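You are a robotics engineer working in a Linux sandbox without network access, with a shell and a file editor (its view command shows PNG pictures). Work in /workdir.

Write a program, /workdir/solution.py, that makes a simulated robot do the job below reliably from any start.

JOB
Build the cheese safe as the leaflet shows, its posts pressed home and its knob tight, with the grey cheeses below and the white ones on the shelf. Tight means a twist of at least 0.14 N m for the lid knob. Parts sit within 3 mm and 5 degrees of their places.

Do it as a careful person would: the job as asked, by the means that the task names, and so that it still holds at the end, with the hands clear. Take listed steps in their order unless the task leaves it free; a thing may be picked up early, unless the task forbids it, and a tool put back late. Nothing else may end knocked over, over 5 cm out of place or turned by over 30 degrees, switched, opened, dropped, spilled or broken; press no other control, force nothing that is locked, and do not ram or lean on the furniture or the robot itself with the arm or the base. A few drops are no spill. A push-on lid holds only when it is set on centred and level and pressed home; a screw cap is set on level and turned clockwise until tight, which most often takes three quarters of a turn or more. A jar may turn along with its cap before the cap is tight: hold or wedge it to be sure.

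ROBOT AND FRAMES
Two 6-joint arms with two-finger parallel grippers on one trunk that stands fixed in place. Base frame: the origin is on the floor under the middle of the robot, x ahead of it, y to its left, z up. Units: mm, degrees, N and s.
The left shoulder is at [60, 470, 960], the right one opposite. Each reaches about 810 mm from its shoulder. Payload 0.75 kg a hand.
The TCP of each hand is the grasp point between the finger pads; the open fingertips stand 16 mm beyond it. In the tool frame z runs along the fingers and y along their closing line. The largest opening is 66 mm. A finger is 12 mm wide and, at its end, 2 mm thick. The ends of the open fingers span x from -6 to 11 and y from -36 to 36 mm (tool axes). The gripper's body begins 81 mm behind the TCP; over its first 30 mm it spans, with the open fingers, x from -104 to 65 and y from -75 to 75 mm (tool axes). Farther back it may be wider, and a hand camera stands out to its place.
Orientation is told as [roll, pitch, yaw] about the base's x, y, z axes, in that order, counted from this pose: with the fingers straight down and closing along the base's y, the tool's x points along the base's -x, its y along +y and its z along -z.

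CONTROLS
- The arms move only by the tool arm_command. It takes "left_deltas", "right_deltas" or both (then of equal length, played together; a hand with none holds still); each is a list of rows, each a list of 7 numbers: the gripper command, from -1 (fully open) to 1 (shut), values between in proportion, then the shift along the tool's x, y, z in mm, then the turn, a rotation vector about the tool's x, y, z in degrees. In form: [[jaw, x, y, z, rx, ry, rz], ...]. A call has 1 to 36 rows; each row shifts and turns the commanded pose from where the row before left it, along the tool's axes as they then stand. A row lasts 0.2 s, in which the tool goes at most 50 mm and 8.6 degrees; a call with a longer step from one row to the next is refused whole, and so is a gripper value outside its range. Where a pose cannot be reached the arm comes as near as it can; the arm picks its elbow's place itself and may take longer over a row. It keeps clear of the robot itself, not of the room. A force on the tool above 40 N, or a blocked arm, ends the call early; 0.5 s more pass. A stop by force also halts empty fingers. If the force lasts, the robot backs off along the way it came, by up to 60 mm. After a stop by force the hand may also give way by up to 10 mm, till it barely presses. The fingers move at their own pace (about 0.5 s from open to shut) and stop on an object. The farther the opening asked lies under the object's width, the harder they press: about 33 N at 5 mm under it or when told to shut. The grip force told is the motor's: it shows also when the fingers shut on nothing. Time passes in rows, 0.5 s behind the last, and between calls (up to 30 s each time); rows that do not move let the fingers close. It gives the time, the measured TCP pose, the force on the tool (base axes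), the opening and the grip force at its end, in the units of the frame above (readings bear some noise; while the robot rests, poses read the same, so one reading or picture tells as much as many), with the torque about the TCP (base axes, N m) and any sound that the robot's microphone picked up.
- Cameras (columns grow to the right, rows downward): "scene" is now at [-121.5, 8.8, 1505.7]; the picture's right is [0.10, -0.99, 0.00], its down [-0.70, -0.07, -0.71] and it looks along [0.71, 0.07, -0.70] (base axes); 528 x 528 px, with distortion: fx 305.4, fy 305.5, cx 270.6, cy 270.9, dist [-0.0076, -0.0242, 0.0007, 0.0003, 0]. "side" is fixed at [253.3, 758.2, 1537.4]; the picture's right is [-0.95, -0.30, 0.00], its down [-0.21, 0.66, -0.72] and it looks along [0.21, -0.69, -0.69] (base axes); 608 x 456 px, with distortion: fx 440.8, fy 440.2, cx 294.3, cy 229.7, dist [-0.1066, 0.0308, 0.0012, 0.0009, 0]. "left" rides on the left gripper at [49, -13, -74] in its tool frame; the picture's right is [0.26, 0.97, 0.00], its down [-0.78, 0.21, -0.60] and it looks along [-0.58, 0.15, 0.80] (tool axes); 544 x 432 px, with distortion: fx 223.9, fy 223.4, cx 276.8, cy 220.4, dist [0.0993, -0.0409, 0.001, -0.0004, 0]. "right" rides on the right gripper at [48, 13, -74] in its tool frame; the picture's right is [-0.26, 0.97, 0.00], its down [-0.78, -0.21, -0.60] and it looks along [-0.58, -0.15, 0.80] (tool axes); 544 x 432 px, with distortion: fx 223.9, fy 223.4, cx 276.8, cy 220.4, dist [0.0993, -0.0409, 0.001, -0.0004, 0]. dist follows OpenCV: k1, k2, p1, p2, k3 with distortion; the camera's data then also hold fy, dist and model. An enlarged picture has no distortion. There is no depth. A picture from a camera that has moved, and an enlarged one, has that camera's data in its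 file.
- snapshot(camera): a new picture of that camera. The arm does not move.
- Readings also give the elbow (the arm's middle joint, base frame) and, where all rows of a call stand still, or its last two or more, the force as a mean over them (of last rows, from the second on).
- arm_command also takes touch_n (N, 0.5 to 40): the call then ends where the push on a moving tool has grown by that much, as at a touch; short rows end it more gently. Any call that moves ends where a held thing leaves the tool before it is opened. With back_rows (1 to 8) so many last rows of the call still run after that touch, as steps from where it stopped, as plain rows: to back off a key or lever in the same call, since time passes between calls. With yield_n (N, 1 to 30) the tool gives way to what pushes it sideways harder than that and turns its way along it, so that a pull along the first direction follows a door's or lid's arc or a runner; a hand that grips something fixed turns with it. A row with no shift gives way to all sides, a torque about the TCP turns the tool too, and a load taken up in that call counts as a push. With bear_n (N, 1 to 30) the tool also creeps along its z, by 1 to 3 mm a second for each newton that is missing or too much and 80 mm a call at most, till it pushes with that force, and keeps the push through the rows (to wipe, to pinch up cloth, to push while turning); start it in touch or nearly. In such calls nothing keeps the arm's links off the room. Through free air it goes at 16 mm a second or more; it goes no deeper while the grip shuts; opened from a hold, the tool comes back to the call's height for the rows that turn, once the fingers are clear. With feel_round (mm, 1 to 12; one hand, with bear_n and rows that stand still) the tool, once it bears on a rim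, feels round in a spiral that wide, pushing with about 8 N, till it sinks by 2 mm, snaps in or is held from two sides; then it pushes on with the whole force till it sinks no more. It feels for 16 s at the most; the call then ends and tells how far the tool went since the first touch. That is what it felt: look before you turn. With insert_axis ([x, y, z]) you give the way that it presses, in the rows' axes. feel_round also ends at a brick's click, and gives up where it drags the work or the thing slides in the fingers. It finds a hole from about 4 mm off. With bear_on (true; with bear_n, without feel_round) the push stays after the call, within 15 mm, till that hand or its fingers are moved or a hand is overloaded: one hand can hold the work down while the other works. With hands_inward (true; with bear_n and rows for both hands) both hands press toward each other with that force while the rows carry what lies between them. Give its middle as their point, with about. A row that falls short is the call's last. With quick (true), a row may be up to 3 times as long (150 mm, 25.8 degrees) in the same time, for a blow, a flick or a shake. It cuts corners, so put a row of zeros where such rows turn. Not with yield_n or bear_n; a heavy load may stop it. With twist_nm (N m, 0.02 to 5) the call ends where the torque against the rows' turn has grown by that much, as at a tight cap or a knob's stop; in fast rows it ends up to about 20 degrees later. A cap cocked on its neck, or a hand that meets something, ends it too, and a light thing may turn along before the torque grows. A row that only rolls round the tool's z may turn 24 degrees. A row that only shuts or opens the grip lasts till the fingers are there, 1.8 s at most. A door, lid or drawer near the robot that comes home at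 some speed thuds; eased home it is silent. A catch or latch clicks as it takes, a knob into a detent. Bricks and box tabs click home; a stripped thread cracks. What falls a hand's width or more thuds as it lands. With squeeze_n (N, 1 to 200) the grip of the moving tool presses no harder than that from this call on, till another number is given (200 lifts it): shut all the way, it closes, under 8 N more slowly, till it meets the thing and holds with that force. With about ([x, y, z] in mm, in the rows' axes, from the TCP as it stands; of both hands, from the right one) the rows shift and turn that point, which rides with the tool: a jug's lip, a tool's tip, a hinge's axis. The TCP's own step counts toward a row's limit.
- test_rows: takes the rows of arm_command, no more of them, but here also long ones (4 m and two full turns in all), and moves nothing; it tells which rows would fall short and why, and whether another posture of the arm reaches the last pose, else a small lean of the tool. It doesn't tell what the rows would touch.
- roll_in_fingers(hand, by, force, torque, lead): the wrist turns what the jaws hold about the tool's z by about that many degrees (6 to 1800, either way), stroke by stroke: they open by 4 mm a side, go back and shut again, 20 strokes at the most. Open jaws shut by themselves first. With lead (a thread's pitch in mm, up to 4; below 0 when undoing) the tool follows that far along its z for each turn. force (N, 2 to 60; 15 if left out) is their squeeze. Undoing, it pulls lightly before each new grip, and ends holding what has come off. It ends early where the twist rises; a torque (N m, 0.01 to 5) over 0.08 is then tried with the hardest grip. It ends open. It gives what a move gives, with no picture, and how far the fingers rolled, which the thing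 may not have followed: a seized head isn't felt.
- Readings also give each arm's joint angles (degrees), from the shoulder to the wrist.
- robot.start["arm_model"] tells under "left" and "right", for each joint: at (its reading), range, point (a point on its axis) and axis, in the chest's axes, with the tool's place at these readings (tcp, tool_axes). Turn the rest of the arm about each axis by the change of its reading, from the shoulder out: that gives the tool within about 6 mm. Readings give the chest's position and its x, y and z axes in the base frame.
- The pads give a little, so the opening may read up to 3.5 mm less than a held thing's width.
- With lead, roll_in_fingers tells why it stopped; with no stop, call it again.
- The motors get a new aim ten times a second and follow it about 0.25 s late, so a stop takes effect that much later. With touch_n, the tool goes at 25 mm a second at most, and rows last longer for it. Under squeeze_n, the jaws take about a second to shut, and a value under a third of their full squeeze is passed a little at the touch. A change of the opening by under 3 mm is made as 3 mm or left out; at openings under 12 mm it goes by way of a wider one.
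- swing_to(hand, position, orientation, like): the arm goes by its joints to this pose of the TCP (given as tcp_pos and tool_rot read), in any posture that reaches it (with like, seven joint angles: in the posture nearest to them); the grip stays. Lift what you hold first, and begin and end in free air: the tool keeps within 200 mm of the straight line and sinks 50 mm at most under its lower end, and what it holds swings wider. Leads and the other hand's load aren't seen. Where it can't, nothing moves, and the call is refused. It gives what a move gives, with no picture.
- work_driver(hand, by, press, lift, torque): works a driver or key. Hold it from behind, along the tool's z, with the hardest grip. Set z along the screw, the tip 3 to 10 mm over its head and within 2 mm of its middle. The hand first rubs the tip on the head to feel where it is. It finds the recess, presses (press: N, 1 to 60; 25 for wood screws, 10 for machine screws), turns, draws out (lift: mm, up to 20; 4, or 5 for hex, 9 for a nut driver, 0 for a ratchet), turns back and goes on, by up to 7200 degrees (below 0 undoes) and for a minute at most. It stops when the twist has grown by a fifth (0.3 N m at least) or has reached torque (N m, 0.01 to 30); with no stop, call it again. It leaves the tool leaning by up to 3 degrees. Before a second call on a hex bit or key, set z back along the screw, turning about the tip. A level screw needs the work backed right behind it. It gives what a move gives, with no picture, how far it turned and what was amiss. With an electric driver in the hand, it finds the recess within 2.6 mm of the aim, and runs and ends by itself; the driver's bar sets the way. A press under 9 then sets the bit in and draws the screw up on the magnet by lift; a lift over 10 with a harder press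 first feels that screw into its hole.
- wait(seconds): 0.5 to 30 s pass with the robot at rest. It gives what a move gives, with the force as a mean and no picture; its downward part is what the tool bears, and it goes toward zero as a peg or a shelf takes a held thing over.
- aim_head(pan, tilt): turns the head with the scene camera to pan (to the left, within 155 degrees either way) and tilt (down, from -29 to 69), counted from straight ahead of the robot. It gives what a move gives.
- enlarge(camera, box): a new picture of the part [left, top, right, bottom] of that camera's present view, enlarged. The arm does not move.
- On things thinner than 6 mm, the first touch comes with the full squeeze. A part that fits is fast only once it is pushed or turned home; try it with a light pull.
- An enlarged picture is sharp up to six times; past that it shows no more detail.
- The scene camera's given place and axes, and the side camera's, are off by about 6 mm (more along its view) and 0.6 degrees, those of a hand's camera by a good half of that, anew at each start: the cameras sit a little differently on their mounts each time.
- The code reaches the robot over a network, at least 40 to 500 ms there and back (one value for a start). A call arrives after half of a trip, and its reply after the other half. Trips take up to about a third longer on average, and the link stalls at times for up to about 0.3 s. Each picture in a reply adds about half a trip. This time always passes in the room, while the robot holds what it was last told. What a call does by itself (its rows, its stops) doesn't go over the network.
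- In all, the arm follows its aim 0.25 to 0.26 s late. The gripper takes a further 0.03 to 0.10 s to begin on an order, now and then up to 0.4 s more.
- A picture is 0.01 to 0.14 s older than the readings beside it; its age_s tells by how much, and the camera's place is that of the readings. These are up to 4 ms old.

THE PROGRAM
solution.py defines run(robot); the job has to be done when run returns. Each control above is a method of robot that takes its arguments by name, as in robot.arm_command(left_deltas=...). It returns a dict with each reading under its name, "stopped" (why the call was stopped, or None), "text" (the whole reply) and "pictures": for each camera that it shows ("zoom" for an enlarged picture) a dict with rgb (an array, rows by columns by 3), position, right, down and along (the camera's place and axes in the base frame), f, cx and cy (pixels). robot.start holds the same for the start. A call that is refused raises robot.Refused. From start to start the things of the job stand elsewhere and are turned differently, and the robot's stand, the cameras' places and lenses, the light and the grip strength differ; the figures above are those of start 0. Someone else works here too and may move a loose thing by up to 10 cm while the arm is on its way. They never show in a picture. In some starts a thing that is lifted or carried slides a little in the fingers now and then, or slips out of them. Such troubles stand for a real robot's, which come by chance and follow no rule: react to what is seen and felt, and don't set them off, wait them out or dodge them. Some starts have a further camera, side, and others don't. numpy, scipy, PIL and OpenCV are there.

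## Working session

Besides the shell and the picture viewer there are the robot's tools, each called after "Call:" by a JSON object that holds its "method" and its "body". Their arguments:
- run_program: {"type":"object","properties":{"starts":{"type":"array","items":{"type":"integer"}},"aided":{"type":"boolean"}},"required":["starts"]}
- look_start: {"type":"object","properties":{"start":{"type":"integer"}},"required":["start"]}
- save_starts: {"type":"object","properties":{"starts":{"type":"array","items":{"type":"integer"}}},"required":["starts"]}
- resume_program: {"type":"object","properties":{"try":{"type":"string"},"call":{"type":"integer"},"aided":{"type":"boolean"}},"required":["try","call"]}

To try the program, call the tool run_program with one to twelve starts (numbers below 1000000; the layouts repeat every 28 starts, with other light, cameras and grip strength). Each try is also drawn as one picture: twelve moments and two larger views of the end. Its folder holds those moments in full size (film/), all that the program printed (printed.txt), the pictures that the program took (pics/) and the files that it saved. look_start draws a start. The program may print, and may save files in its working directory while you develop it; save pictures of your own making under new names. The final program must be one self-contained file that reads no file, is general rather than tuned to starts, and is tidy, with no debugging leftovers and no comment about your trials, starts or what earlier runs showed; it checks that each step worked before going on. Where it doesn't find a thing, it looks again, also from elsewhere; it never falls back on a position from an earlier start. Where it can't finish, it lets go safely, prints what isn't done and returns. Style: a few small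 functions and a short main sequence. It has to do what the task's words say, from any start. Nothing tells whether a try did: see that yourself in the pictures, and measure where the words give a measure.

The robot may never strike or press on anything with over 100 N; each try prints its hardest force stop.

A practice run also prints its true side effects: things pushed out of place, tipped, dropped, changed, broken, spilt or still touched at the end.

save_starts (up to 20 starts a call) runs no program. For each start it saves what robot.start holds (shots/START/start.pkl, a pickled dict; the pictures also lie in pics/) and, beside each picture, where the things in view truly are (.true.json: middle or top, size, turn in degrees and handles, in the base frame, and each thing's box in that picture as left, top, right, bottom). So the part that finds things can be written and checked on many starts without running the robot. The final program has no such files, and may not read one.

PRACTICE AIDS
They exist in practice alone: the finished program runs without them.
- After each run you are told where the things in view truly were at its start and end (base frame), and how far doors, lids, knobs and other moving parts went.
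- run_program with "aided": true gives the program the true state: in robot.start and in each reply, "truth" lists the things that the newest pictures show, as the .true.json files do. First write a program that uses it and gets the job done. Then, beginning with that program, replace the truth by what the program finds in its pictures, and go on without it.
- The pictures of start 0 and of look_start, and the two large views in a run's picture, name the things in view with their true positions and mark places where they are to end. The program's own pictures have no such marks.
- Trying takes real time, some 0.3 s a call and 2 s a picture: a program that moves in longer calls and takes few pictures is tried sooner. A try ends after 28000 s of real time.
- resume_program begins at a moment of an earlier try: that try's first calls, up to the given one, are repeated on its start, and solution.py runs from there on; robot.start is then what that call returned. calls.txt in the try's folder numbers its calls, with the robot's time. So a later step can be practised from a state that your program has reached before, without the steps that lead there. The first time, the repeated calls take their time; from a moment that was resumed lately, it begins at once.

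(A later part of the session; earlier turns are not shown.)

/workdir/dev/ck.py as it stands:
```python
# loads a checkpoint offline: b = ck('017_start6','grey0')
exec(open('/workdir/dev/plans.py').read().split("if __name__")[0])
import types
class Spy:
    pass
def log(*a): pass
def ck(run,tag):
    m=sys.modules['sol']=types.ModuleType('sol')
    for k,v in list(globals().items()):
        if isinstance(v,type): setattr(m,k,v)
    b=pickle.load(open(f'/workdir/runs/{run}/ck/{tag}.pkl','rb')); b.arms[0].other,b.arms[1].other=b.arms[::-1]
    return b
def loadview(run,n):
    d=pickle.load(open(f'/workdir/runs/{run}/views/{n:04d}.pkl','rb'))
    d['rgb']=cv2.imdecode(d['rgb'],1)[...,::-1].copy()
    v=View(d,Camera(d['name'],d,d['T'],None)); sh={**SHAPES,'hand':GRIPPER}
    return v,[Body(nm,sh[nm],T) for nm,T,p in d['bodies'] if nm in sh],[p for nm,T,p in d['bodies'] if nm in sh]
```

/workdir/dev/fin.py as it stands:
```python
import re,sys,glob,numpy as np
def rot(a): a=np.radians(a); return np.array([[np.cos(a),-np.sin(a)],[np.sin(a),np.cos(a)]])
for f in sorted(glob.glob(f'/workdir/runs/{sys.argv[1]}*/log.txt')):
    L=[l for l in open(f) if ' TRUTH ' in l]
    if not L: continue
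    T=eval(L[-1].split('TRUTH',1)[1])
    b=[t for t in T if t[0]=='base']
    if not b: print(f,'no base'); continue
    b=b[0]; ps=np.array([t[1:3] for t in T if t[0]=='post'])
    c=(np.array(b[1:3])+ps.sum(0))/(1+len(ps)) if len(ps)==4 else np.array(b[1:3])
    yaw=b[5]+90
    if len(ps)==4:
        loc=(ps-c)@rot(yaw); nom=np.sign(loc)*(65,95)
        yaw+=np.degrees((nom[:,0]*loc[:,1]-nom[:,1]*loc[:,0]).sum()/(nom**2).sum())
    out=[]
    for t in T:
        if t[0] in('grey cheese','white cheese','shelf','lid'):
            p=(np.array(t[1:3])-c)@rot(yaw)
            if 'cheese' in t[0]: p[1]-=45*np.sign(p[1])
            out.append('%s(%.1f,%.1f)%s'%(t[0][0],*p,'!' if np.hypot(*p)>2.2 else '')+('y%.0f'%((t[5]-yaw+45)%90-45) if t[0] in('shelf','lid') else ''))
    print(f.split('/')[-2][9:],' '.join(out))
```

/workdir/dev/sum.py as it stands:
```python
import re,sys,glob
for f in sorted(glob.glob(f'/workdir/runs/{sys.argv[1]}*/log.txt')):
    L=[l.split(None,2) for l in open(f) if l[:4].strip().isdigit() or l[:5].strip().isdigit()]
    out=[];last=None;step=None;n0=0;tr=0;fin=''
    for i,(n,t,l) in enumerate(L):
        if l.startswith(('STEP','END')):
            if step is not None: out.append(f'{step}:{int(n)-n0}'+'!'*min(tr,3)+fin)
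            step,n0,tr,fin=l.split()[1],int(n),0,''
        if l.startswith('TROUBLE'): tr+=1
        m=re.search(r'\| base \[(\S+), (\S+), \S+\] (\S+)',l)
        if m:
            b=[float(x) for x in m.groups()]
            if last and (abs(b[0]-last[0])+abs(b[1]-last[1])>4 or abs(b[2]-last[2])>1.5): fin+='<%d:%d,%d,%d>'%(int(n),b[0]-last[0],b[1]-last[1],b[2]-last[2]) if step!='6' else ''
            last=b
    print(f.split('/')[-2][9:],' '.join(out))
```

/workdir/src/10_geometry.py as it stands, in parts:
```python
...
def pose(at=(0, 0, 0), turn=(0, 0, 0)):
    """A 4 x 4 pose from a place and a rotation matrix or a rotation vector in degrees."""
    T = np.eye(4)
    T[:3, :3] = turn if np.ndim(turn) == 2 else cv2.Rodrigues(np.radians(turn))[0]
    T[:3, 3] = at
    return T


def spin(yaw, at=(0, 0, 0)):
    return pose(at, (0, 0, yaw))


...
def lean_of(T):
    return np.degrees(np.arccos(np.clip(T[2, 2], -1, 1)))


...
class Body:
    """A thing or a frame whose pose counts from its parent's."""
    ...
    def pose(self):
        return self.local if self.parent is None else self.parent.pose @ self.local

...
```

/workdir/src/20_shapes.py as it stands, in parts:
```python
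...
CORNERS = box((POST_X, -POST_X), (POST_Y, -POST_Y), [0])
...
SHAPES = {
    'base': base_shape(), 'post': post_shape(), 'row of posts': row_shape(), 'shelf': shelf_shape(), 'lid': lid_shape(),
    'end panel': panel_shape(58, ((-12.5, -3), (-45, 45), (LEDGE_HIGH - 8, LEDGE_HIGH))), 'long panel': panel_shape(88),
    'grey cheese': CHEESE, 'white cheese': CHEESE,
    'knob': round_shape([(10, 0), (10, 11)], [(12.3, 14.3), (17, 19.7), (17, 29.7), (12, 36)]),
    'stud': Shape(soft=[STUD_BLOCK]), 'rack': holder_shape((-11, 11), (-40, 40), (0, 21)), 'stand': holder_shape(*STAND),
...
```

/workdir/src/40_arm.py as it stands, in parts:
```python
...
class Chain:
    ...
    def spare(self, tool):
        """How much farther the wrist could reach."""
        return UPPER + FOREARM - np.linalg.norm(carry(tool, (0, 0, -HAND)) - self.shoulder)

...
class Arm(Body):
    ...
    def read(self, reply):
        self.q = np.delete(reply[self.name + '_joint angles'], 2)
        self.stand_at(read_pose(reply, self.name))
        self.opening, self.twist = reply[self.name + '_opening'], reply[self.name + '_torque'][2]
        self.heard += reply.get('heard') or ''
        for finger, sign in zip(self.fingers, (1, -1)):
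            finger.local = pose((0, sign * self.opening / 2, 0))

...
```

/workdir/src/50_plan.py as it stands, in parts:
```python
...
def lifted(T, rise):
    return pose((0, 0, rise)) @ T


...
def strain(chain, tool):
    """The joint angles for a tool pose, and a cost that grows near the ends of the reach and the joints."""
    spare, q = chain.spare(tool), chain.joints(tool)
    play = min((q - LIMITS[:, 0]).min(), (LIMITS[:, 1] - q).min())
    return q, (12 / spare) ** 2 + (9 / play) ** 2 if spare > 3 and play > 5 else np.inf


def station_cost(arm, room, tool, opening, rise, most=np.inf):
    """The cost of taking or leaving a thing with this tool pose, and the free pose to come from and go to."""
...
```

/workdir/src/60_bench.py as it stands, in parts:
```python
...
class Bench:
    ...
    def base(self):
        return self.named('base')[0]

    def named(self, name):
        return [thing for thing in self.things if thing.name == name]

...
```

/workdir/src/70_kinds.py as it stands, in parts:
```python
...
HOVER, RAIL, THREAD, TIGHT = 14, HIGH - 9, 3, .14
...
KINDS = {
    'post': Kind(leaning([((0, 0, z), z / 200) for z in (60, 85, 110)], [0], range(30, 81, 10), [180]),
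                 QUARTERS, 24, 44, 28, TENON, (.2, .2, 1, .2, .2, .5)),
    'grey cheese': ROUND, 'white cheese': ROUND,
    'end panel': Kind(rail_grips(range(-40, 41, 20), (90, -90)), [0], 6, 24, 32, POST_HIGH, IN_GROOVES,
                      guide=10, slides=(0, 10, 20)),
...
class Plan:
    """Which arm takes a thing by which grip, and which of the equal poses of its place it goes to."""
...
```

```bash
cd /workdir; python3 dev/sum.py 038 2>&1 | cut -c1-260 | head -80; python3 dev/fin.py 038 | cut -c1-260
```

```text
226 0:29 1:52 2:72 3:53 4:75 5:31 6:73 7:54 8:96 9:74 10:126 11:120 12:89 13:0 14:75 15:78 16:53 17:55 18:223
251 0:30 1:99 2:97 3:58 4:63 5:31 6:152 7:144 8:121 9:129 10:604 11:45 12:260!! 13:0 14:121 15:107 16:105 17:84 18:231
254 0:29 1:73 2:60 3:63 4:65 5:33 6:45 7:81 8:73 9:111 10:61 11:46 12:90 13:0 14:79 15:68 16:53 17:49 18:284!
257 0:29 1:99 2:98 3:106 4:89 5:31 6:102 7:253!! 8:115 9:131 10:131 11:70! 12:164! 13:0 14:98 15:112 16:75 17:52! 18:250
260 0:30 1:68 2:71 3:68 4:75 5:30 6:46 7:91 8:80 9:96 10:131 11:56 12:63 13:0 14:97 15:181 16:92 17:99 18:245
263 0:29 1:50 2:71 3:58 4:68 5:30 6:85 7:49 8:75 9:113 10:65 11:58 12:49 13:0 14:77 15:86 16:99 17:70 18:221
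266 0:29 1:58 2:199!!!
269 0:30 1:78 2:100 3:56 4:90 5:34 6:58! 7:49! 8:87 9:138 10:154 11:66 12:90 13:0 14:81 15:78 16:88 17:61 18:283
272 0:30 1:49 2:84 3:48 4:104 5:31 6:146 7:46 8:75 9:123 10:87 11:117! 12:100 13:0 14:87 15:76 16:76 17:166!!! 18:230
279 0:29 1:69 2:87 3:65 4:67 5:33 6:98 7:117 8:82 9:84 10:113 11:89 12:42 13:0 14:108 15:83 16:68 17:55! 18:239
226 s(-1.0,0.2)y-0 g(0.7,-0.1) g(0.1,-1.1) w(0.5,-1.1) w(0.1,-1.1) l(-0.8,1.2)y-0
251 s(1.2,-1.8)y0 g(0.0,0.3) g(0.2,-0.2) w(0.9,-1.4) w(1.0,0.1) l(-1.9,2.2)!y0
254 s(-0.6,-0.9)y-1 g(1.8,0.6) g(0.4,-1.0) w(0.2,-2.2) w(0.4,-1.0) l(2.3,-1.5)!y-1
257 s(0.5,-1.8)y0 g(0.0,0.3) g(-0.1,-0.5) w(0.7,-0.9) w(0.9,-0.8) l(-1.4,-1.2)y0
260 s(1.6,0.6)y1 g(-0.4,0.5) g(1.4,0.3) w(2.6,1.0)! w(0.6,0.3) l(-0.3,1.1)y-0
263 s(-1.1,-0.2)y-0 g(-0.1,0.7) g(-0.6,0.7) w(-0.8,-0.3) w(-1.5,-1.0) l(-1.6,2.0)!y-0
266 s(-71.4,357.4)!y10 g(-2.2,126.7)! g(-141.0,174.8)! w(-128.5,99.8)! w(-59.6,196.6)! l(39.3,-293.3)!y10
269 s(-0.2,-1.6)y-0 g(0.6,0.7) g(0.2,0.9) w(0.1,-1.2) w(-0.6,-2.0) l(-0.4,1.6)y-0
272 s(-1.1,-1.0)y-0 g(0.2,0.1) g(0.3,0.4) w(-1.8,-0.1) w(-1.3,-1.6) l(0.4,0.7)y-1
279 s(-0.3,-1.0)y0 g(1.2,0.3) g(-0.3,-0.6) w(0.0,-0.4) w(-0.5,-1.6) l(-1.9,0.5)y0
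```

```bash
cd /workdir; grep -n -E "STEP|PLAN|TROUBLE|LEFT|FOUND|GAVE|STATE|CHECK|TRUE" runs/038_start266/log.txt | cut -c1-240 | head -80
```

```text
1:   0    0.0 STEP 0 finding the kit
5:  10   20.4 FOUND base (array([569.,  90., 830.]), 1, 0) [[560.0, 80.0, 805.0]]
7:  10   20.4 FOUND lid (array([ 480., -207.,  788.]), 1, 0) [[468.0, -215.0, 797.0]]
9:  10   20.4 FOUND shelf (array([480., 453., 788.]), 1, 0) [[475.0, 445.0, 805.0]]
11:  10   20.4 FOUND row of posts (array([413.,  89., 788.]), 1, 0) []
13:  10   20.4 FOUND long panel (array([ 679., -160.,  788.]), 1, 1) [[665.0, 330.0, 848.0], [665.0, -170.0, 848.0]]
15:  10   20.4 FOUND long panel (array([671., 341., 788.]), 0, 1) [[665.0, 330.0, 848.0], [665.0, -170.0, 848.0]]
17:  10   20.4 FOUND end panel (array([603., 310., 788.]), 0, 2) [[596.0, 300.0, 848.0], [596.0, -140.0, 848.0]]
19:  10   20.4 FOUND end panel (array([ 608., -129.,  788.]), 1, 2) [[596.0, 300.0, 848.0], [596.0, -140.0, 848.0]]
27:  10   20.4 FOUND white cheese (array([387., 254., 788.]), 0, 0) [[381.0, 246.0, 800.0], [466.0, 329.0, 800.0]]
32:  10   20.4 FOUND grey cheese (array([388., 330., 788.]), 0, 0) [[510.0, 250.0, 800.0], [382.0, 322.0, 800.0]]
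41:  10   20.4 FOUND white cheese (array([472., 338., 788.]), 0, 0) [[381.0, 246.0, 800.0], [466.0, 329.0, 800.0]]
46:  10   20.4 FOUND grey cheese (array([517., 259., 788.]), 0, 0) [[510.0, 250.0, 800.0], [382.0, 322.0, 800.0]]
53:  10   20.4 FOUND knob (array([ 607., -269.,  788.]), 0, 0) [[595.0, -278.0, 802.0]]
69:  29  108.7 STATE  offs [-0.88  0.04  0.06  0.17 -1.87  0.73] [-1.27  0.16 -0.22  1.34 -1.75  3.43] cam [ 1.09  0.43  6.28  0.04  0.4  -0.4 ] [-1.13  3.02  7.52  0.16 -0.08  0.25] eye [ 4.86  0.48  3.6  -0.08  0.08  0.38] table 783.9
70:  29  108.7 CHECKPOINT 0 call 29
71:  29  108.7 STEP 1 post
73:  29  108.7 PLAN post left final cost 1.4 grip [ 0.    4.99 60.27] tilt 50 roll 180 head -90 0 spare 223 93 slide 0
116:  69  171.6    TRUE in base [66. 94. 76.] tilt 1 yaw -1.0 | believed [65.9 94.  76.9] | base [560.0, 80.0, 805.0] -90.0 [570.5  82.9 826.2]
125:  74  174.9    TRUE in base [67. 95. 65.] tilt 1 yaw -1.0 | believed [65.8 94.7 65. ] | base [561.0, 79.0, 805.0] -90.0 [571.   82.5 826. ]
134:  79  178.0    TRUE in base [65.3 95.2 58. ] tilt 0 yaw 0.0 | believed [65.7 94.7 58.1] | base [562.0, 79.0, 805.0] -91.0 [571.8  82.3 826.2]
145:  87  186.8 LEFT post [-0.07 -0.04 -0.26 -0.09 -0.02  0.11] sits True
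146:  87  186.8    TRUE in base [65.4 94.2 57. ] tilt 0 yaw 0.0 | believed [65.  94.9 56.7] | base [563.0, 80.0, 805.0] -91.0 [572.7  82.7 826.4]
147:  87  186.8 STATE  offs [-0.61  0.15  0.02  0.01 -1.94  0.96] [-0.8   0.26 -0.67  1.2  -0.88  4.14] cam [ 0.96  0.38  6.27 -0.01  0.49 -0.39] [-0.91  3.01  7.69  0.22 -0.23  0.22] eye [ 2.87 -2.14  4.98 -0.26  0.22  0.57] table 784.1
148:  87  186.8 CHECKPOINT 1 call 87
149:  87  186.8 STEP 2 post
151:  87  186.8 TROUBLE the post is out of reach @ miss<choose<mount
158:  99  219.2 FOUND post (array([415.,  -7., 801.]), 0, 0) [[630.0, 173.0, 883.0], [405.0, 110.0, 857.0], [405.0, 50.0, 857.0], [405.0, -10.0, 857.0]]
161:  99  219.2 TROUBLE the post is out of reach @ miss<choose<mount
165: 103  219.2 FOUND post None [[630.0, 173.0, 883.0], [405.0, 110.0, 857.0], [405.0, 50.0, 857.0], [405.0, -10.0, 857.0]]
168: 107  274.6 FOUND post (array([334., 498., 796.]), -157, 90) [[630.0, 173.0, 883.0], [405.0, 110.0, 857.0], [405.0, 50.0, 857.0], [405.0, -10.0, 857.0]]
171: 107  274.6 TROUBLE the post is out of reach @ miss<choose<mount
176: 114  298.0 FOUND post None [[630.0, 173.0, 883.0], [405.0, 110.0, 857.0], [405.0, 50.0, 857.0], [405.0, -10.0, 857.0]]
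179: 118  331.5 FOUND post None [[630.0, 173.0, 883.0], [405.0, 110.0, 857.0], [405.0, 50.0, 857.0], [405.0, -10.0, 857.0]]
183: 121  346.7 FOUND post None [[630.0, 173.0, 883.0], [405.0, 110.0, 857.0], [405.0, 50.0, 857.0], [405.0, -10.0, 857.0]]
187: 124  363.3 FOUND post None [[630.0, 173.0, 883.0], [405.0, 110.0, 857.0], [405.0, 50.0, 857.0], [405.0, -10.0, 857.0]]
194: 131  397.5 FOUND post None [[630.0, 173.0, 883.0], [405.0, 110.0, 857.0], [405.0, 50.0, 857.0], [405.0, -10.0, 857.0]]
198: 134  411.3 FOUND post None [[630.0, 173.0, 883.0], [405.0, 110.0, 857.0], [405.0, 50.0, 857.0], [405.0, -10.0, 857.0]]
201: 137  427.4 FOUND post (array([335., 427., 796.]), 141, 90) [[630.0, 173.0, 883.0], [405.0, 110.0, 857.0], [405.0, 50.0, 857.0], [405.0, -10.0, 857.0]]
204: 137  427.4 TROUBLE the post is out of reach @ miss<choose<mount
209: 144  449.2 FOUND post None [[630.0, 173.0, 883.0], [405.0, 110.0, 857.0], [405.0, 50.0, 857.0], [405.0, -10.0, 857.0]]
212: 148  483.3 FOUND post None [[630.0, 173.0, 883.0], [405.0, 110.0, 857.0], [405.0, 50.0, 857.0], [405.0, -10.0, 857.0]]
215: 151  498.1 FOUND post None [[630.0, 173.0, 883.0], [405.0, 110.0, 857.0], [405.0, 50.0, 857.0], [405.0, -10.0, 857.0]]
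218: 154  514.7 FOUND post None [[630.0, 173.0, 883.0], [405.0, 110.0, 857.0], [405.0, 50.0, 857.0], [405.0, -10.0, 857.0]]
224: 161  549.1 FOUND post None [[630.0, 173.0, 883.0], [405.0, 110.0, 857.0], [405.0, 50.0, 857.0], [405.0, -10.0, 857.0]]
228: 164  562.8 FOUND post None [[630.0, 173.0, 883.0], [405.0, 110.0, 857.0], [405.0, 50.0, 857.0], [405.0, -10.0, 857.0]]
231: 167  578.5 FOUND post None [[630.0, 173.0, 883.0], [405.0, 110.0, 857.0], [405.0, 50.0, 857.0], [405.0, -10.0, 857.0]]
233: 170  600.8 TROUBLE the post is nowhere to be seen @ relocate<recover<_run_code<_run_module_as_main
237: 174  600.8 FOUND post None [[630.0, 173.0, 883.0], [405.0, 110.0, 857.0], [405.0, 50.0, 857.0], [405.0, -10.0, 857.0]]
240: 178  636.1 FOUND post None [[630.0, 173.0, 883.0], [405.0, 110.0, 857.0], [405.0, 50.0, 857.0], [405.0, -10.0, 857.0]]
243: 181  651.1 FOUND post None [[630.0, 173.0, 883.0], [405.0, 110.0, 857.0], [405.0, 50.0, 857.0], [405.0, -10.0, 857.0]]
246: 184  668.0 FOUND post None [[630.0, 173.0, 883.0], [405.0, 110.0, 857.0], [405.0, 50.0, 857.0], [405.0, -10.0, 857.0]]
253: 191  702.8 FOUND post (array([360.,  14., 796.]), -171, 90) [[630.0, 173.0, 883.0], [405.0, 110.0, 857.0], [405.0, 50.0, 857.0], [405.0, -10.0, 857.0]]
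256: 191  702.8 TROUBLE the post is out of reach @ miss<choose<mount
261: 198  725.8 FOUND post None [[630.0, 173.0, 883.0], [405.0, 110.0, 857.0], [405.0, 50.0, 857.0], [405.0, -10.0, 857.0]]
264: 202  760.1 FOUND post None [[630.0, 173.0, 883.0], [405.0, 110.0, 857.0], [405.0, 50.0, 857.0], [405.0, -10.0, 857.0]]
268: 205  775.0 FOUND post None [[630.0, 173.0, 883.0], [405.0, 110.0, 857.0], [405.0, 50.0, 857.0], [405.0, -10.0, 857.0]]
271: 208  791.6 FOUND post (array([367., 419., 796.]), -175, 90) [[630.0, 173.0, 883.0], [405.0, 110.0, 857.0], [405.0, 50.0, 857.0], [405.0, -10.0, 857.0]]
274: 208  791.6 TROUBLE the post is out of reach @ miss<choose<mount
279: 215  813.0 FOUND post None [[630.0, 173.0, 883.0], [405.0, 110.0, 857.0], [405.0, 50.0, 857.0], [405.0, -10.0, 857.0]]
282: 219  847.1 FOUND post None [[630.0, 173.0, 883.0], [405.0, 110.0, 857.0], [405.0, 50.0, 857.0], [405.0, -10.0, 857.0]]
285: 222  862.3 FOUND post None [[630.0, 173.0, 883.0], [405.0, 110.0, 857.0], [405.0, 50.0, 857.0], [405.0, -10.0, 857.0]]
288: 225  878.6 FOUND post (array([368., 414., 796.]), -177, 90) [[630.0, 173.0, 883.0], [405.0, 110.0, 857.0], [405.0, 50.0, 857.0], [405.0, -10.0, 857.0]]
291: 225  878.6 TROUBLE the post is out of reach @ miss<choose<mount
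296: 232  899.8 FOUND post None [[630.0, 173.0, 883.0], [405.0, 110.0, 857.0], [405.0, 50.0, 857.0], [405.0, -10.0, 857.0]]
299: 236  933.5 FOUND post None [[630.0, 173.0, 883.0], [405.0, 110.0, 857.0], [405.0, 50.0, 857.0], [405.0, -10.0, 857.0]]
302: 239  948.5 FOUND post None [[630.0, 173.0, 883.0], [405.0, 110.0, 857.0], [405.0, 50.0, 857.0], [405.0, -10.0, 857.0]]
305: 242  965.2 FOUND post None [[630.0, 173.0, 883.0], [405.0, 110.0, 857.0], [405.0, 50.0, 857.0], [405.0, -10.0, 857.0]]
309: 249  999.4 FOUND post None [[630.0, 173.0, 883.0], [405.0, 110.0, 857.0], [405.0, 50.0, 857.0], [405.0, -10.0, 857.0]]
313: 252 1013.4 FOUND post None [[630.0, 173.0, 883.0], [405.0, 110.0, 857.0], [405.0, 50.0, 857.0], [405.0, -10.0, 857.0]]
316: 255 1029.6 FOUND post (array([363., -33., 796.]), -174, 90) [[630.0, 173.0, 883.0], [405.0, 110.0, 857.0], [405.0, 50.0, 857.0], [405.0, -10.0, 857.0]]
319: 255 1029.6 TROUBLE the post is out of reach @ miss<choose<mount
324: 262 1051.9 FOUND post None [[630.0, 173.0, 883.0], [405.0, 110.0, 857.0], [405.0, 50.0, 857.0], [405.0, -10.0, 857.0]]
327: 266 1086.0 FOUND post None [[630.0, 173.0, 883.0], [405.0, 110.0, 857.0], [405.0, 50.0, 857.0], [405.0, -10.0, 857.0]]
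331: 269 1101.0 FOUND post None [[630.0, 173.0, 883.0], [405.0, 110.0, 857.0], [405.0, 50.0, 857.0], [405.0, -10.0, 857.0]]
334: 272 1117.7 FOUND post None [[630.0, 173.0, 883.0], [405.0, 110.0, 857.0], [405.0, 50.0, 857.0], [405.0, -10.0, 857.0]]
339: 279 1153.4 FOUND post (array([361.,  56., 796.]), 177, 90) [[630.0, 173.0, 883.0], [405.0, 110.0, 857.0], [405.0, 50.0, 857.0], [405.0, -10.0, 857.0]]
342: 279 1153.4 TROUBLE the post is out of reach @ miss<choose<mount
343: 279 1153.4 GAVE UP post
```

```bash
cd /workdir; cat > /tmp/t266.py <<'E'
exec(open('/workdir/dev/ck.py').read())
b=ck('038_start266',1)
for t in b.things: t.shape=SHAPES[t.name]
print(b.base.pose.round(2), CORNERS)
place=Body('post',SHAPES['post'],pose(CORNERS[1]),b.base)
print(place.at)
k=KINDS['post']
room=b.room(b.named('post')[1],extra=[place])
for arm in b.arms:
    out=[]
    for g,c in k.grips:
        for turn in k.turns:
            T=place.pose@spin(turn)@g
            sp=arm.chain.spare(T), arm.chain.spare(lifted(T,k.rim+HOVER))
            if min(sp)>-8: out.append((round(min(sp),1),round(g[2,3]),round(180-lean_of(T)),turn,strain(arm.chain,T)[0].round(),round(strain(arm.chain,T)[1],1),round(station_cost(arm,room,T,k.release,k.rim+HOVER)[0],1)))
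    print(arm.name); 
    for o in sorted(out,key=lambda o:-o[0])[:14]: print(o)
for th in b.named('post'):
    if th not in b.mounted.values():
        p=Plan(b,th,place,most=1000); print(th.at, p.cost, p.arm and p.arm.name)
E
python3 /tmp/t266.py; cat src/40_arm.py
```

```text
[[  1.     0.02  -0.   572.66]
 [ -0.02   1.    -0.    82.66]
 [  0.     0.     1.   826.42]
 [  0.     0.     0.     1.  ]] [[ 65.  95.   0.]
 [ 65. -95.   0.]
 [-65.  95.   0.]
 [-65. -95.   0.]]
[635.48 -13.8  826.42]
left
(np.float64(-2.4), 83, 80, 0, array([ 52.,  80.,  11., -79.,  51., -96.]), inf, inf)
(np.float64(-3.4), 108, 80, 0, array([ 52.,  78.,  11., -77.,  52., -99.]), inf, inf)
(np.float64(-3.6), 58, 80, 0, array([ 52.,  83.,  11., -80.,  51., -93.]), inf, inf)
right
(np.float64(12.2), 83, 80, 0, array([ 51.,  69.,  34., -88.,  51., -81.]), inf, inf)
(np.float64(11.3), 108, 80, 0, array([ 51.,  66.,  35., -86.,  51., -84.]), inf, inf)
(np.float64(11.0), 58, 80, 0, array([ 51.,  72.,  33., -89.,  51., -79.]), inf, inf)
(np.float64(6.7), 59, 70, 0, array([ 50.,  71.,  29., -72.,  51., -94.]), inf, inf)
(np.float64(5.3), 84, 70, 0, array([ 50.,  68.,  29., -70.,  52., -97.]), inf, inf)
(np.float64(2.8), 109, 70, 0, array([  50.,   67.,   27.,  -68.,   53., -101.]), inf, inf)
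(np.float64(-4.4), 59, 60, 0, array([  49.,   76.,   11.,  -52.,   58., -115.]), inf, inf)
(np.float64(-7.1), 84, 60, 0, array([  49.,   74.,   11.,  -51.,   59., -117.]), inf, inf)
[414.64  -6.7  800.12] 1000 None
[415.06  52.94 800.12] 1000 None
[415.17 112.96 800.12] 1000 None
# ---------------------------------------------------------------- the arms

DOWN = np.diag([-1., 1, -1])
UPPER, CRANK, FOREARM, HAND = 305.9, 11.31, 300., 199.7
LIMITS = np.array([[-175, 175], [-104, 70], [2, 178], [-175, 175], [4, 126], [-175, 175]])
SAG = np.array([0, .15, .14, .55, .3, 0])               # degrees per N m of the arm's own weight
SOFT = np.array([.5, .17, .17, 1., .6, 1.])             # degrees per N m of a push
FRICTION = np.array([.22, .38, .42, .15, .1, .12])      # degrees that a joint trails its command
SLACK = np.array([2, 2, 2, .5, .5, .5])                 # the part of a hand's error that changes with posture
WEIGHTS = {'lid': 5, 'long panel': 1}


def about(axis, degrees):
    c, s = np.cos(np.radians(degrees)), np.sin(np.radians(degrees))
    return np.array([[c, 0, s], [0, 1, 0], [-s, 0, c]] if axis == 1 else [[c, -s, 0], [s, c, 0], [0, 0, 1]])


def apart(one, two):
    """How far two poses lie apart, a degree counting as 3 mm."""
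    return np.linalg.norm(step_of(inverse(one) @ two) * (1, 1, 1, 3, 3, 3))


def between(one, two, count):
    """So many poses on the straight way from one to two."""
    step = step_of(inverse(one) @ two)
    return [one @ pose(*np.split(step * k / count, 2)) for k in range(1, count + 1)]


def read_pose(reading, side):
    turn = Rotation.from_euler('xyz', reading[side + '_tool_rot'], degrees=True)
    return pose(reading[side + '_tcp_pos'], turn.as_matrix() @ DOWN)


class Chain:
    """An arm's joints: waist, shoulder, elbow, forearm roll, wrist pitch, wrist roll."""

    def __init__(self, shoulder):
        self.shoulder, self.sign = np.array(shoulder, float), -np.sign(shoulder[1])

    def links(self, q):
        """The tool's pose, a point on each joint's axis, and the axes."""
        waist = about(2, self.sign * q[0])
        fore = waist @ about(1, q[1] + q[2])
        elbow = self.shoulder + UPPER * (waist @ about(1, q[1] + CRANK))[:, 2]
        wrist = elbow + FOREARM * fore[:, 2]
        rolled = fore @ about(2, self.sign * q[3])
        tool = rolled @ about(1, q[4]) @ about(2, self.sign * q[5])
        axes = [(0, 0, self.sign), waist[:, 1], waist[:, 1], self.sign * fore[:, 2], rolled[:, 1], self.sign * tool[:, 2]]
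        points = [self.shoulder, self.shoulder, elbow, wrist, wrist, wrist]
        return pose(wrist + HAND * tool[:, 2], tool), np.array(points), np.array(axes)

    def tool(self, q):
        return self.links(q)[0]

    def rates(self, q):
        """The tool's shift and turn (base axes) for a degree of each joint."""
        tool, points, axes = self.links(q)
        return np.vstack([np.radians(np.cross(axes, tool[:3, 3] - points)).T, axes.T])

    def weight(self, q, load):
        """The torque (N m) of the arm's own weight and its load about each joint."""
        tool, points, axes = self.links(q)
        masses = [((points[1] + points[2]) / 2, 8, 2), ((points[2] + points[3]) / 2, 9, 4),
                  (carry(tool, (0, 0, -100)), 9, 6), (tool[:3, 3], load, 6)]
        return sum((np.cross(at - points, (0, 0, -newton / 1000)) * axes).sum(1) * (np.arange(6) < carriers)
                   for at, newton, carriers in masses)

    def spare(self, tool):
        """How much farther the wrist could reach."""
        return UPPER + FOREARM - np.linalg.norm(carry(tool, (0, 0, -HAND)) - self.shoulder)

    def joints(self, tool, like=None):
        """The joint angles for a tool pose (or as near as the arm reaches), with the wrist posed like that."""
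        x, y, z = carry(tool, (0, 0, -HAND)) - self.shoulder
        far = np.sqrt(x * x + y * y + z * z)
        bend = np.arccos(np.clip((far ** 2 - UPPER ** 2 - FOREARM ** 2) / (2 * UPPER * FOREARM), -1, 1))
        lift = np.degrees(np.arccos(z / far) - np.arcsin(FOREARM * np.sin(bend) / far))
        waist, bend = np.degrees([np.arctan2(y, x), bend])
        R = (about(2, waist) @ about(1, lift + bend)).T @ tool[:3, :3]
        roll, pitch, twist = np.degrees(np.arctan2([R[1, 2], np.hypot(*R[:2, 2]), R[2, 1]], [R[0, 2], R[2, 2], -R[2, 0]]))
        both = [np.array([self.sign * waist, lift - CRANK, bend + CRANK, wrap(self.sign * roll + k), pitch * s,
                          wrap(self.sign * twist + k)]) for k, s in ((0, 1), (180, -1))]
        return both[0] if like is None else min(both, key=lambda q: np.abs(q - like).sum())


class Arm(Body):
    """An arm whose joints read wrong by unknown offsets; its hand rides on it with some slack."""

    def __init__(self, robot, side, belief):
        super().__init__(side)
        self.robot, self.belief, self.chain = robot, belief, Chain((60, 470 if side == 'left' else -470, 960))
        self.hand = Body('hand', GRIPPER, parent=self)
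        self.fingers = [Body('finger', finger_shape(sign), parent=self.hand) for sign in (1, -1)]
        picture = robot.start['pictures'][side]
        self.camera = Camera(side, picture, inverse(read_pose(robot.start, side)) @ picture_pose(picture), self.hand)
        self.mount, self.jaw, self.heard = self.camera.local, WIDEST, ''
        self.other = self.load = self.command = self.q = None
        self.offsets, self.way, self.moved, self.trim = np.zeros(6), np.zeros(6), np.zeros(6), np.zeros((3, 6))
        self.read(robot.start)
        self.seen_from = self.local
        belief.doubt(self, (1.5, .3, .3, 3.5, 1.6, 1.3))
        belief.doubt(self.hand, SLACK)
        belief.doubt(self.camera, (3, 3, 4, .4, .4, .4))

    @property
    def joints(self):
        return self.chain.joints(self.hand.pose, self.q)

    @property
    def parts(self):
        _, points, axes = self.chain.links(self.q + self.offsets)
        ways = unit(np.diff(points[1:4], axis=0))
        limbs = [pose(at, np.c_[np.cross(axes[1], way), axes[1], way]) for at, way in zip(points[1:], ways)]
        return [self.hand, *self.fingers] + [Body('limb', LIMB, T) for T in limbs]

    @property
    def pinch(self):
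        return self.hand.pose @ pose((3, 0, 6))

    def rates(self):
        return np.vstack([self.local[:3, :3].T @ part for part in np.split(self.chain.rates(self.q + self.offsets), 2)])

    def nudge(self, step):
        self.offsets = self.offsets + step
        self.local = self.chain.tool(self.q + self.offsets)

    def stand_at(self, tool):
        self.q = self.chain.joints(tool, self.q)
        self.nudge(0)

    def read(self, reply):
        self.q = np.delete(reply[self.name + '_joint angles'], 2)
        self.stand_at(read_pose(reply, self.name))
        self.opening, self.twist = reply[self.name + '_opening'], reply[self.name + '_torque'][2]
        self.heard += reply.get('heard') or ''
        for finger, sign in zip(self.fingers, (1, -1)):
            finger.local = pose((0, sign * self.opening / 2, 0))

    def view(self, points=None, most=2.5):
        """A picture from the hand's camera. What was known of the slack fades with the way since the last one."""
        picture = self.camera.shoot(self.robot, points, most)
        self.stand_at(picture_pose(picture) @ inverse(self.mount))
        keep = np.exp(-(apart(self.seen_from, self.local) / 170) ** 2 / 2 - .01)
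        self.hand.local, self.seen_from = pose(*np.split(keep * step_of(self.hand.local), 2)), self.local
        self.belief.doubt(self.hand, SLACK * np.sqrt(1 - keep ** 2), keep)
        return View(picture, self.camera)

    def lag(self, q, way):
        """How far the command has to lead joints that move that way."""
        weight = self.chain.weight(q, WEIGHTS.get(self.load and self.load.name, 0))
        friction = FRICTION + .3 * SAG * np.abs(weight) * (0, 1, 0, 0, 0, 0)
        return way * friction - SAG * weight + self.trim[np.sign(way).astype(int), np.arange(6)]

    def learn_lag(self, gain):
        """After a move through free air, notes by how much the joints have missed their aims."""
        miss = self.chain.joints(self.command, self.q) - self.q - self.lag(self.q, self.way)
        self.trim[self.way.astype(int), np.arange(6)] += gain * np.clip(miss, -.4, .4) * (self.moved > .1)

    def swing(self, command):
        """Tells the commanded pose outright, where rows only change it. Returns the reply, or None if refused."""
        angles = Rotation.from_matrix(command[:3, :3] @ DOWN).as_euler('xyz', degrees=True)
        with suppress(self.robot.Refused):
            reply = self.robot.swing_to(hand=self.name, position=command[:3, 3].tolist(), orientation=angles.tolist(),
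                                        like=np.insert(self.q, 2, 0).tolist())
            self.command = command
            self.read(reply)
            return reply

    def rest(self):
        """Commands the pose that leaves the arm at rest where it is."""
        self.command = self.chain.tool(self.q)
        self.swing(self.chain.tool(self.q + self.lag(self.q, 0 * self.way)))

    def heed(self, reply):
        """Reads the reply to a move; after one that was cut short, both arms are set at rest."""
        for arm in (self, self.other):
            arm.read(reply)
        if reply['stopped'] or 'out of reach' in reply['text']:
            for arm in (self, self.other):
                arm.rest()
            raise Trouble(reply['stopped'] or 'the arm fell short')

    def commands(self, path, push=(0, 0, 0)):
        """The commanded poses that lead the true hand along the path while it pushes with that force."""
        at, self.moved, out = self.q, np.zeros(6), []
        for T in path:
            q = self.chain.joints(T @ inverse(self.hand.local), at + self.offsets) - self.offsets
            torque = np.degrees(self.chain.rates(q + self.offsets)[:3].T @ push) / 1000
            moves = np.abs(q - at) > .03
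            way = np.where(moves, np.sign(q - at), self.way)
            if not out and (way != self.way).any():
                out.append(self.chain.tool(at + self.lag(at, way) + SOFT * torque))
            self.moved = np.where(way == self.way, self.moved, 0) + np.abs(q - at) * moves
            at, self.way = np.where(moves, q, at), way
            out.append(self.chain.tool(at + self.lag(at, way) + SOFT * torque))
        return out

    def row(self, goal):
        step, self.command = step_of(inverse(self.command) @ goal), goal
        return [1 - 2 * self.jaw / WIDEST, *step.tolist()]

    def follow(self, path, push=(0, 0, 0)):
        drive({self: self.commands(path, push)})

    def line_to(self, goal, gap):
        return between(self.hand.pose, goal, int(apart(self.hand.pose, goal) / gap) + 1)

    def glide(self, goal, push=(0, 0, 0)):
        self.follow(self.line_to(goal, 12), push)

    def inch(self, goal, push=(0, 0, 0)):
        """Goes slowly to the goal. The last of the way is swung, which is steadier than rows."""
        path = self.line_to(goal, 4)[:-2]
        if path:
            self.follow(path, push)
        for command in self.commands([goal], push):
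            reply = self.swing(command)
            if reply is None:
                drive({self: [command]})
            else:
                self.heed(reply)

    def settle(self, goal, point=(0, 0, 0), within=.7, upright=.8):
        """Goes to the goal, and corrects till that point of the tool is there; a miss in height counts less."""
        for _ in range(4):
            self.inch(goal)
            self.learn_lag(.45)
            miss = np.linalg.norm((carry(self.hand.pose, point) - carry(goal, point)) * (1, 1, upright))
            if miss < within:
                break
        return miss

    def grip(self, opening, **how):
        self.jaw = opening
        drive({self: [self.command] * 2}, **how)


def drive(commands, **how):
    """Sends the arms through their commanded poses, together."""
    rows = {arm: [] for arm in commands}
    for goals in zip(*commands.values()):
        count = int(max(apart(arm.command, goal) for arm, goal in zip(commands, goals)) / 25) + 1
        for arm, goal in zip(commands, goals):
            rows[arm] += [arm.row(T) for T in between(arm.command, goal, count)]
    for k in range(0, len(rows[arm]), 36):
        arm.heed(arm.robot.arm_command(**{a.name + '_deltas': r[k:k + 36] for a, r in rows.items()}, **how))
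```

```bash
cd /workdir; awk '/STEP 10/,/STEP 11/' runs/038_start251/log.txt | grep -E "STEP|PLAN|TROUBLE|LEFT|REL|TRUE" | cut -c1-200 | head -120
```

```text
 924 1296.2 STEP 10 shelf
 924 1296.2 PLAN shelf left final cost 1.4 grip [-2.11 -5.78 34.67] tilt 40 roll 180 head 70 -4 spare 184 44 slide 0
 997 1399.0 REL None () [ 0.54  2.12 68.33 -0.2   0.11  0.07]
 997 1399.0    TRUE in base [  1.9  -0.6 158. ] tilt 0 yaw 0.0 | believed [  2.8  -0.6 157.9] | base [525.0, 25.0, 805.0] -74.0 [526.1  24.2 826.9]
1002 1404.2 REL True (np.float64(52.400000000000006),) [ 0.86  1.18 52.09 -0.21  0.43  0.3 ]
1002 1404.2    TRUE in base [  1.6  -1.5 142. ] tilt 0 yaw 0.0 | believed [  1.9  -1.  141.7] | base [525.0, 25.0, 805.0] -74.0 [526.1  24.3 826.9]
1008 1409.9 REL True (np.float64(39.400000000000006),) [ 0.97  2.01 38.04 -0.13  0.08  0.09]
1008 1409.9    TRUE in base [  2.6  -1.8 128. ] tilt 0 yaw 0.0 | believed [  2.7  -1.  127.6] | base [525.0, 25.0, 805.0] -74.0 [526.1  24.3 827. ]
1014 1416.2 REL True (np.float64(11.400000000000006),) [ 0.91  2.31 10.54  1.81 -1.44  0.09]
1014 1416.2    TRUE in base [  1.   -0.3 100. ] tilt 2 yaw 0.0 | believed [  2.2  -0.4 100.1] | base [526.0, 25.0, 805.0] -74.0 [526.3  24.1 827. ]
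1019 1420.9 REL True (1.5,) [ 1.56  2.61  3.67  1.71 -0.9   0.24]
1019 1420.9    TRUE in base [ 1.6 -1.5 94. ] tilt 2 yaw 0.0 | believed [ 2.6 -1.2 93.3] | base [526.0, 25.0, 805.0] -74.0 [526.3  24.1 827.1]
1054 1451.1 REL True () [ 0.83  2.44  3.79 -0.17 -0.16  0.06]
1054 1451.1    TRUE in base [ 1.9 -0.6 94. ] tilt 1 yaw 0.0 | believed [ 3.1 -0.8 93.4] | base [526.0, 25.0, 805.0] -74.0 [526.2  24.  827.1]
1059 1457.0 LEFT shelf [ 1.16  2.41 -1.01  0.21  0.04  0.02] sits False
1059 1457.0    TRUE in base [ 1.6 -1.5 89. ] tilt 0 yaw 0.0 | believed [ 2.9 -1.2 88.6] | base [526.0, 25.0, 805.0] -74.0 [526.2  24.  827.1]
1059 1457.0 PLAN shelf left final cost 1.8 grip [-2.11 -5.78 34.67] tilt 40 roll 180 head -4 -4 spare 42 43 slide 0
1129 1540.3 REL None () [ 1.06  2.26 69.2   0.18  0.01  0.17]
1129 1540.3    TRUE in base [  1.6  -1.5 159. ] tilt 0 yaw 0.0 | believed [  2.8  -1.1 158.8] | base [526.0, 25.0, 805.0] -74.0 [526.2  24.  827.1]
1135 1546.3 REL True (np.float64(52.400000000000006),) [ 1.09  2.37 51.37  0.16  0.33  0.22]
1135 1546.3    TRUE in base [  1.6  -1.5 141. ] tilt 0 yaw 0.0 | believed [  2.9  -1.2 141. ] | base [526.0, 25.0, 805.0] -74.0 [526.5  24.2 827.2]
1140 1551.0 REL True (np.float64(39.400000000000006),) [ 1.28  2.46 41.42  0.1  -0.04  0.36]
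1140 1551.0    TRUE in base [  1.6  -1.5 131. ] tilt 1 yaw 0.0 | believed [  3.   -1.3 131. ] | base [526.0, 25.0, 805.0] -74.0 [526.3  24.1 827.1]
1146 1557.3 REL True (np.float64(11.400000000000006),) [ 1.66  2.65 14.27  2.   -0.9   0.16]
1146 1557.3    TRUE in base [  1.6  -1.5 104. ] tilt 3 yaw 0.0 | believed [  2.5  -1.3 103.9] | base [526.0, 25.0, 805.0] -74.0 [526.5  24.  827.1]
1151 1562.3 REL True (1.5,) [ 0.73  2.51  3.28  1.26 -0.82 -0.04]
1151 1562.3    TRUE in base [ 1.9 -0.6 93. ] tilt 2 yaw 0.0 | believed [ 2.7 -0.4 92.9] | base [526.0, 25.0, 805.0] -74.0 [526.7  24.1 827.1]
1188 1595.3 REL True () [ 0.61  2.63  2.79  0.06 -0.04  0.01]
1188 1595.3    TRUE in base [ 1.9 -0.6 93. ] tilt 0 yaw 0.0 | believed [ 3.2 -0.6 92.4] | base [526.0, 25.0, 805.0] -74.0 [526.5  24.  827.1]
1193 1601.1 LEFT shelf [ 0.79  2.56 -0.94  0.21  0.03 -0.05] sits False
1193 1601.1    TRUE in base [ 2.9 -0.8 89. ] tilt 0 yaw 0.0 | believed [ 3.1 -0.8 88.7] | base [526.0, 25.0, 805.0] -74.0 [526.5  23.9 827.1]
1193 1601.1 PLAN shelf left final cost 1.8 grip [-2.11 -5.78 34.67] tilt 40 roll 180 head -4 -4 spare 42 43 slide 0
1283 1704.4 REL None () [ 0.76  2.15 68.35 -0.13  0.09  0.11]
1283 1704.4    TRUE in base [  1.9  -0.6 158. ] tilt 0 yaw 0.0 | believed [  2.8  -0.8 158. ] | base [526.0, 23.0, 805.0] -74.0 [526.5  22.7 827.2]
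1293 1716.8 REL True (np.float64(52.400000000000006),) [ 0.5   1.58 50.94  0.29  0.33  0.37]
1293 1716.8    TRUE in base [  1.9  -0.6 141. ] tilt 0 yaw 1.0 | believed [  2.1  -0.6 140.5] | base [526.0, 23.0, 805.0] -74.0 [526.8  22.7 827.2]
1303 1729.0 REL True (np.float64(39.400000000000006),) [ 1.55  0.7  39.31 -0.52  0.47  0.16]
1303 1729.0    TRUE in base [  0.7  -1.2 129. ] tilt 0 yaw 0.0 | believed [  1.5  -1.7 128.9] | base [526.0, 23.0, 805.0] -74.0 [526.9  22.6 827.1]
1309 1735.7 REL True (np.float64(11.400000000000006),) [ 0.75  2.41 12.48  0.09 -0.4  -0.  ]
1309 1735.7    TRUE in base [  1.9  -0.6 102. ] tilt 1 yaw 0.0 | believed [  3.   -0.6 102.1] | base [527.0, 22.0, 805.0] -74.0 [527.4  21.5 827.1]
1314 1740.5 REL True (1.5,) [ 1.51  2.34  2.67  0.4  -0.47 -0.2 ]
1314 1740.5    TRUE in base [ 1.9 -0.6 92. ] tilt 0 yaw 1.0 | believed [ 2.8 -1.3 92.3] | base [527.0, 22.0, 805.0] -74.0 [527.5  21.6 827. ]
1361 1783.0 REL True () [ 1.09  2.41  2.89 -0.12 -0.15 -0.07]
1361 1783.0    TRUE in base [ 1.9 -0.6 93. ] tilt 1 yaw 0.0 | believed [ 3.1 -1.  92.5] | base [527.0, 22.0, 805.0] -74.0 [527.4  21.4 827. ]
1366 1788.6 LEFT shelf [ 1.15  2.54 -1.07  0.06  0.18  0.06] sits False
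1366 1788.6    TRUE in base [ 1.9 -0.6 89. ] tilt 0 yaw 0.0 | believed [ 3.1 -1.2 88.5] | base [527.0, 22.0, 805.0] -74.0 [527.4  21.4 827.1]
1366 1788.6 PLAN shelf left final cost 1.9 grip [-2.11 -5.78 34.67] tilt 40 roll 180 head -3 -3 spare 38 40 slide 0
1455 1889.6 REL None () [ 0.79  1.89 66.03  0.48  0.19 -0.32]
1455 1889.6    TRUE in base [  1.9  -0.6 156. ] tilt 0 yaw 0.0 | believed [  2.3  -0.9 155.6] | base [527.0, 22.0, 805.0] -74.0 [527.4  21.5 827.2]
1465 1902.3 REL True (np.float64(52.400000000000006),) [ 1.07  0.25 48.    0.18 -0.32 -0.1 ]
1465 1902.3    TRUE in base [ -0.3  -1.  138. ] tilt 1 yaw 0.0 | believed [  0.8  -0.9 137.6] | base [527.0, 22.0, 805.0] -74.0 [527.4  21.5 827.3]
1471 1908.0 REL True (np.float64(39.400000000000006),) [ 0.03  2.04 36.85 -0.3   0.31 -0.01]
1471 1908.0    TRUE in base [  2.2   0.4 126. ] tilt 0 yaw 0.0 | believed [  2.7  -0.1 126.5] | base [527.0, 22.0, 805.0] -74.0 [527.4  21.5 827.3]
1477 1914.1 REL True (np.float64(11.400000000000006),) [ 1.13  1.58 10.56 -0.08 -0.03 -0.13]
1477 1914.1    TRUE in base [  1.   -0.3 100. ] tilt 1 yaw 0.0 | believed [  2.2  -1.1 100.2] | base [527.0, 22.0, 805.0] -74.0 [527.4  21.5 827.2]
1483 1919.9 REL True (1.5,) [ 1.29  2.51  4.45  0.43 -0.59 -0.18]
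1483 1919.9    TRUE in base [ 1.9 -0.6 94. ] tilt 1 yaw 0.0 | believed [ 3.  -1.1 94. ] | base [527.0, 22.0, 805.0] -74.0 [527.6  21.6 827.1]
1523 1956.9 REL True () [ 1.32  1.82  3.09 -0.04 -0.04 -0.07]
1523 1956.9    TRUE in base [ 1.6 -1.5 93. ] tilt 1 yaw 0.0 | believed [ 2.4 -1.3 92.7] | base [527.0, 22.0, 805.0] -74.0 [527.4  21.5 827.2]
1528 1962.8 LEFT shelf [ 1.34  1.37 -1.1   0.11 -0.1  -0.29] sits True
1528 1962.8    TRUE in base [ 0.7 -1.2 89. ] tilt 0 yaw 0.0 | believed [ 1.9 -1.3 88.5] | base [527.0, 22.0, 805.0] -74.0 [527.4  21.4 827.2]
1528 1962.8 STEP 11 white cheese
```

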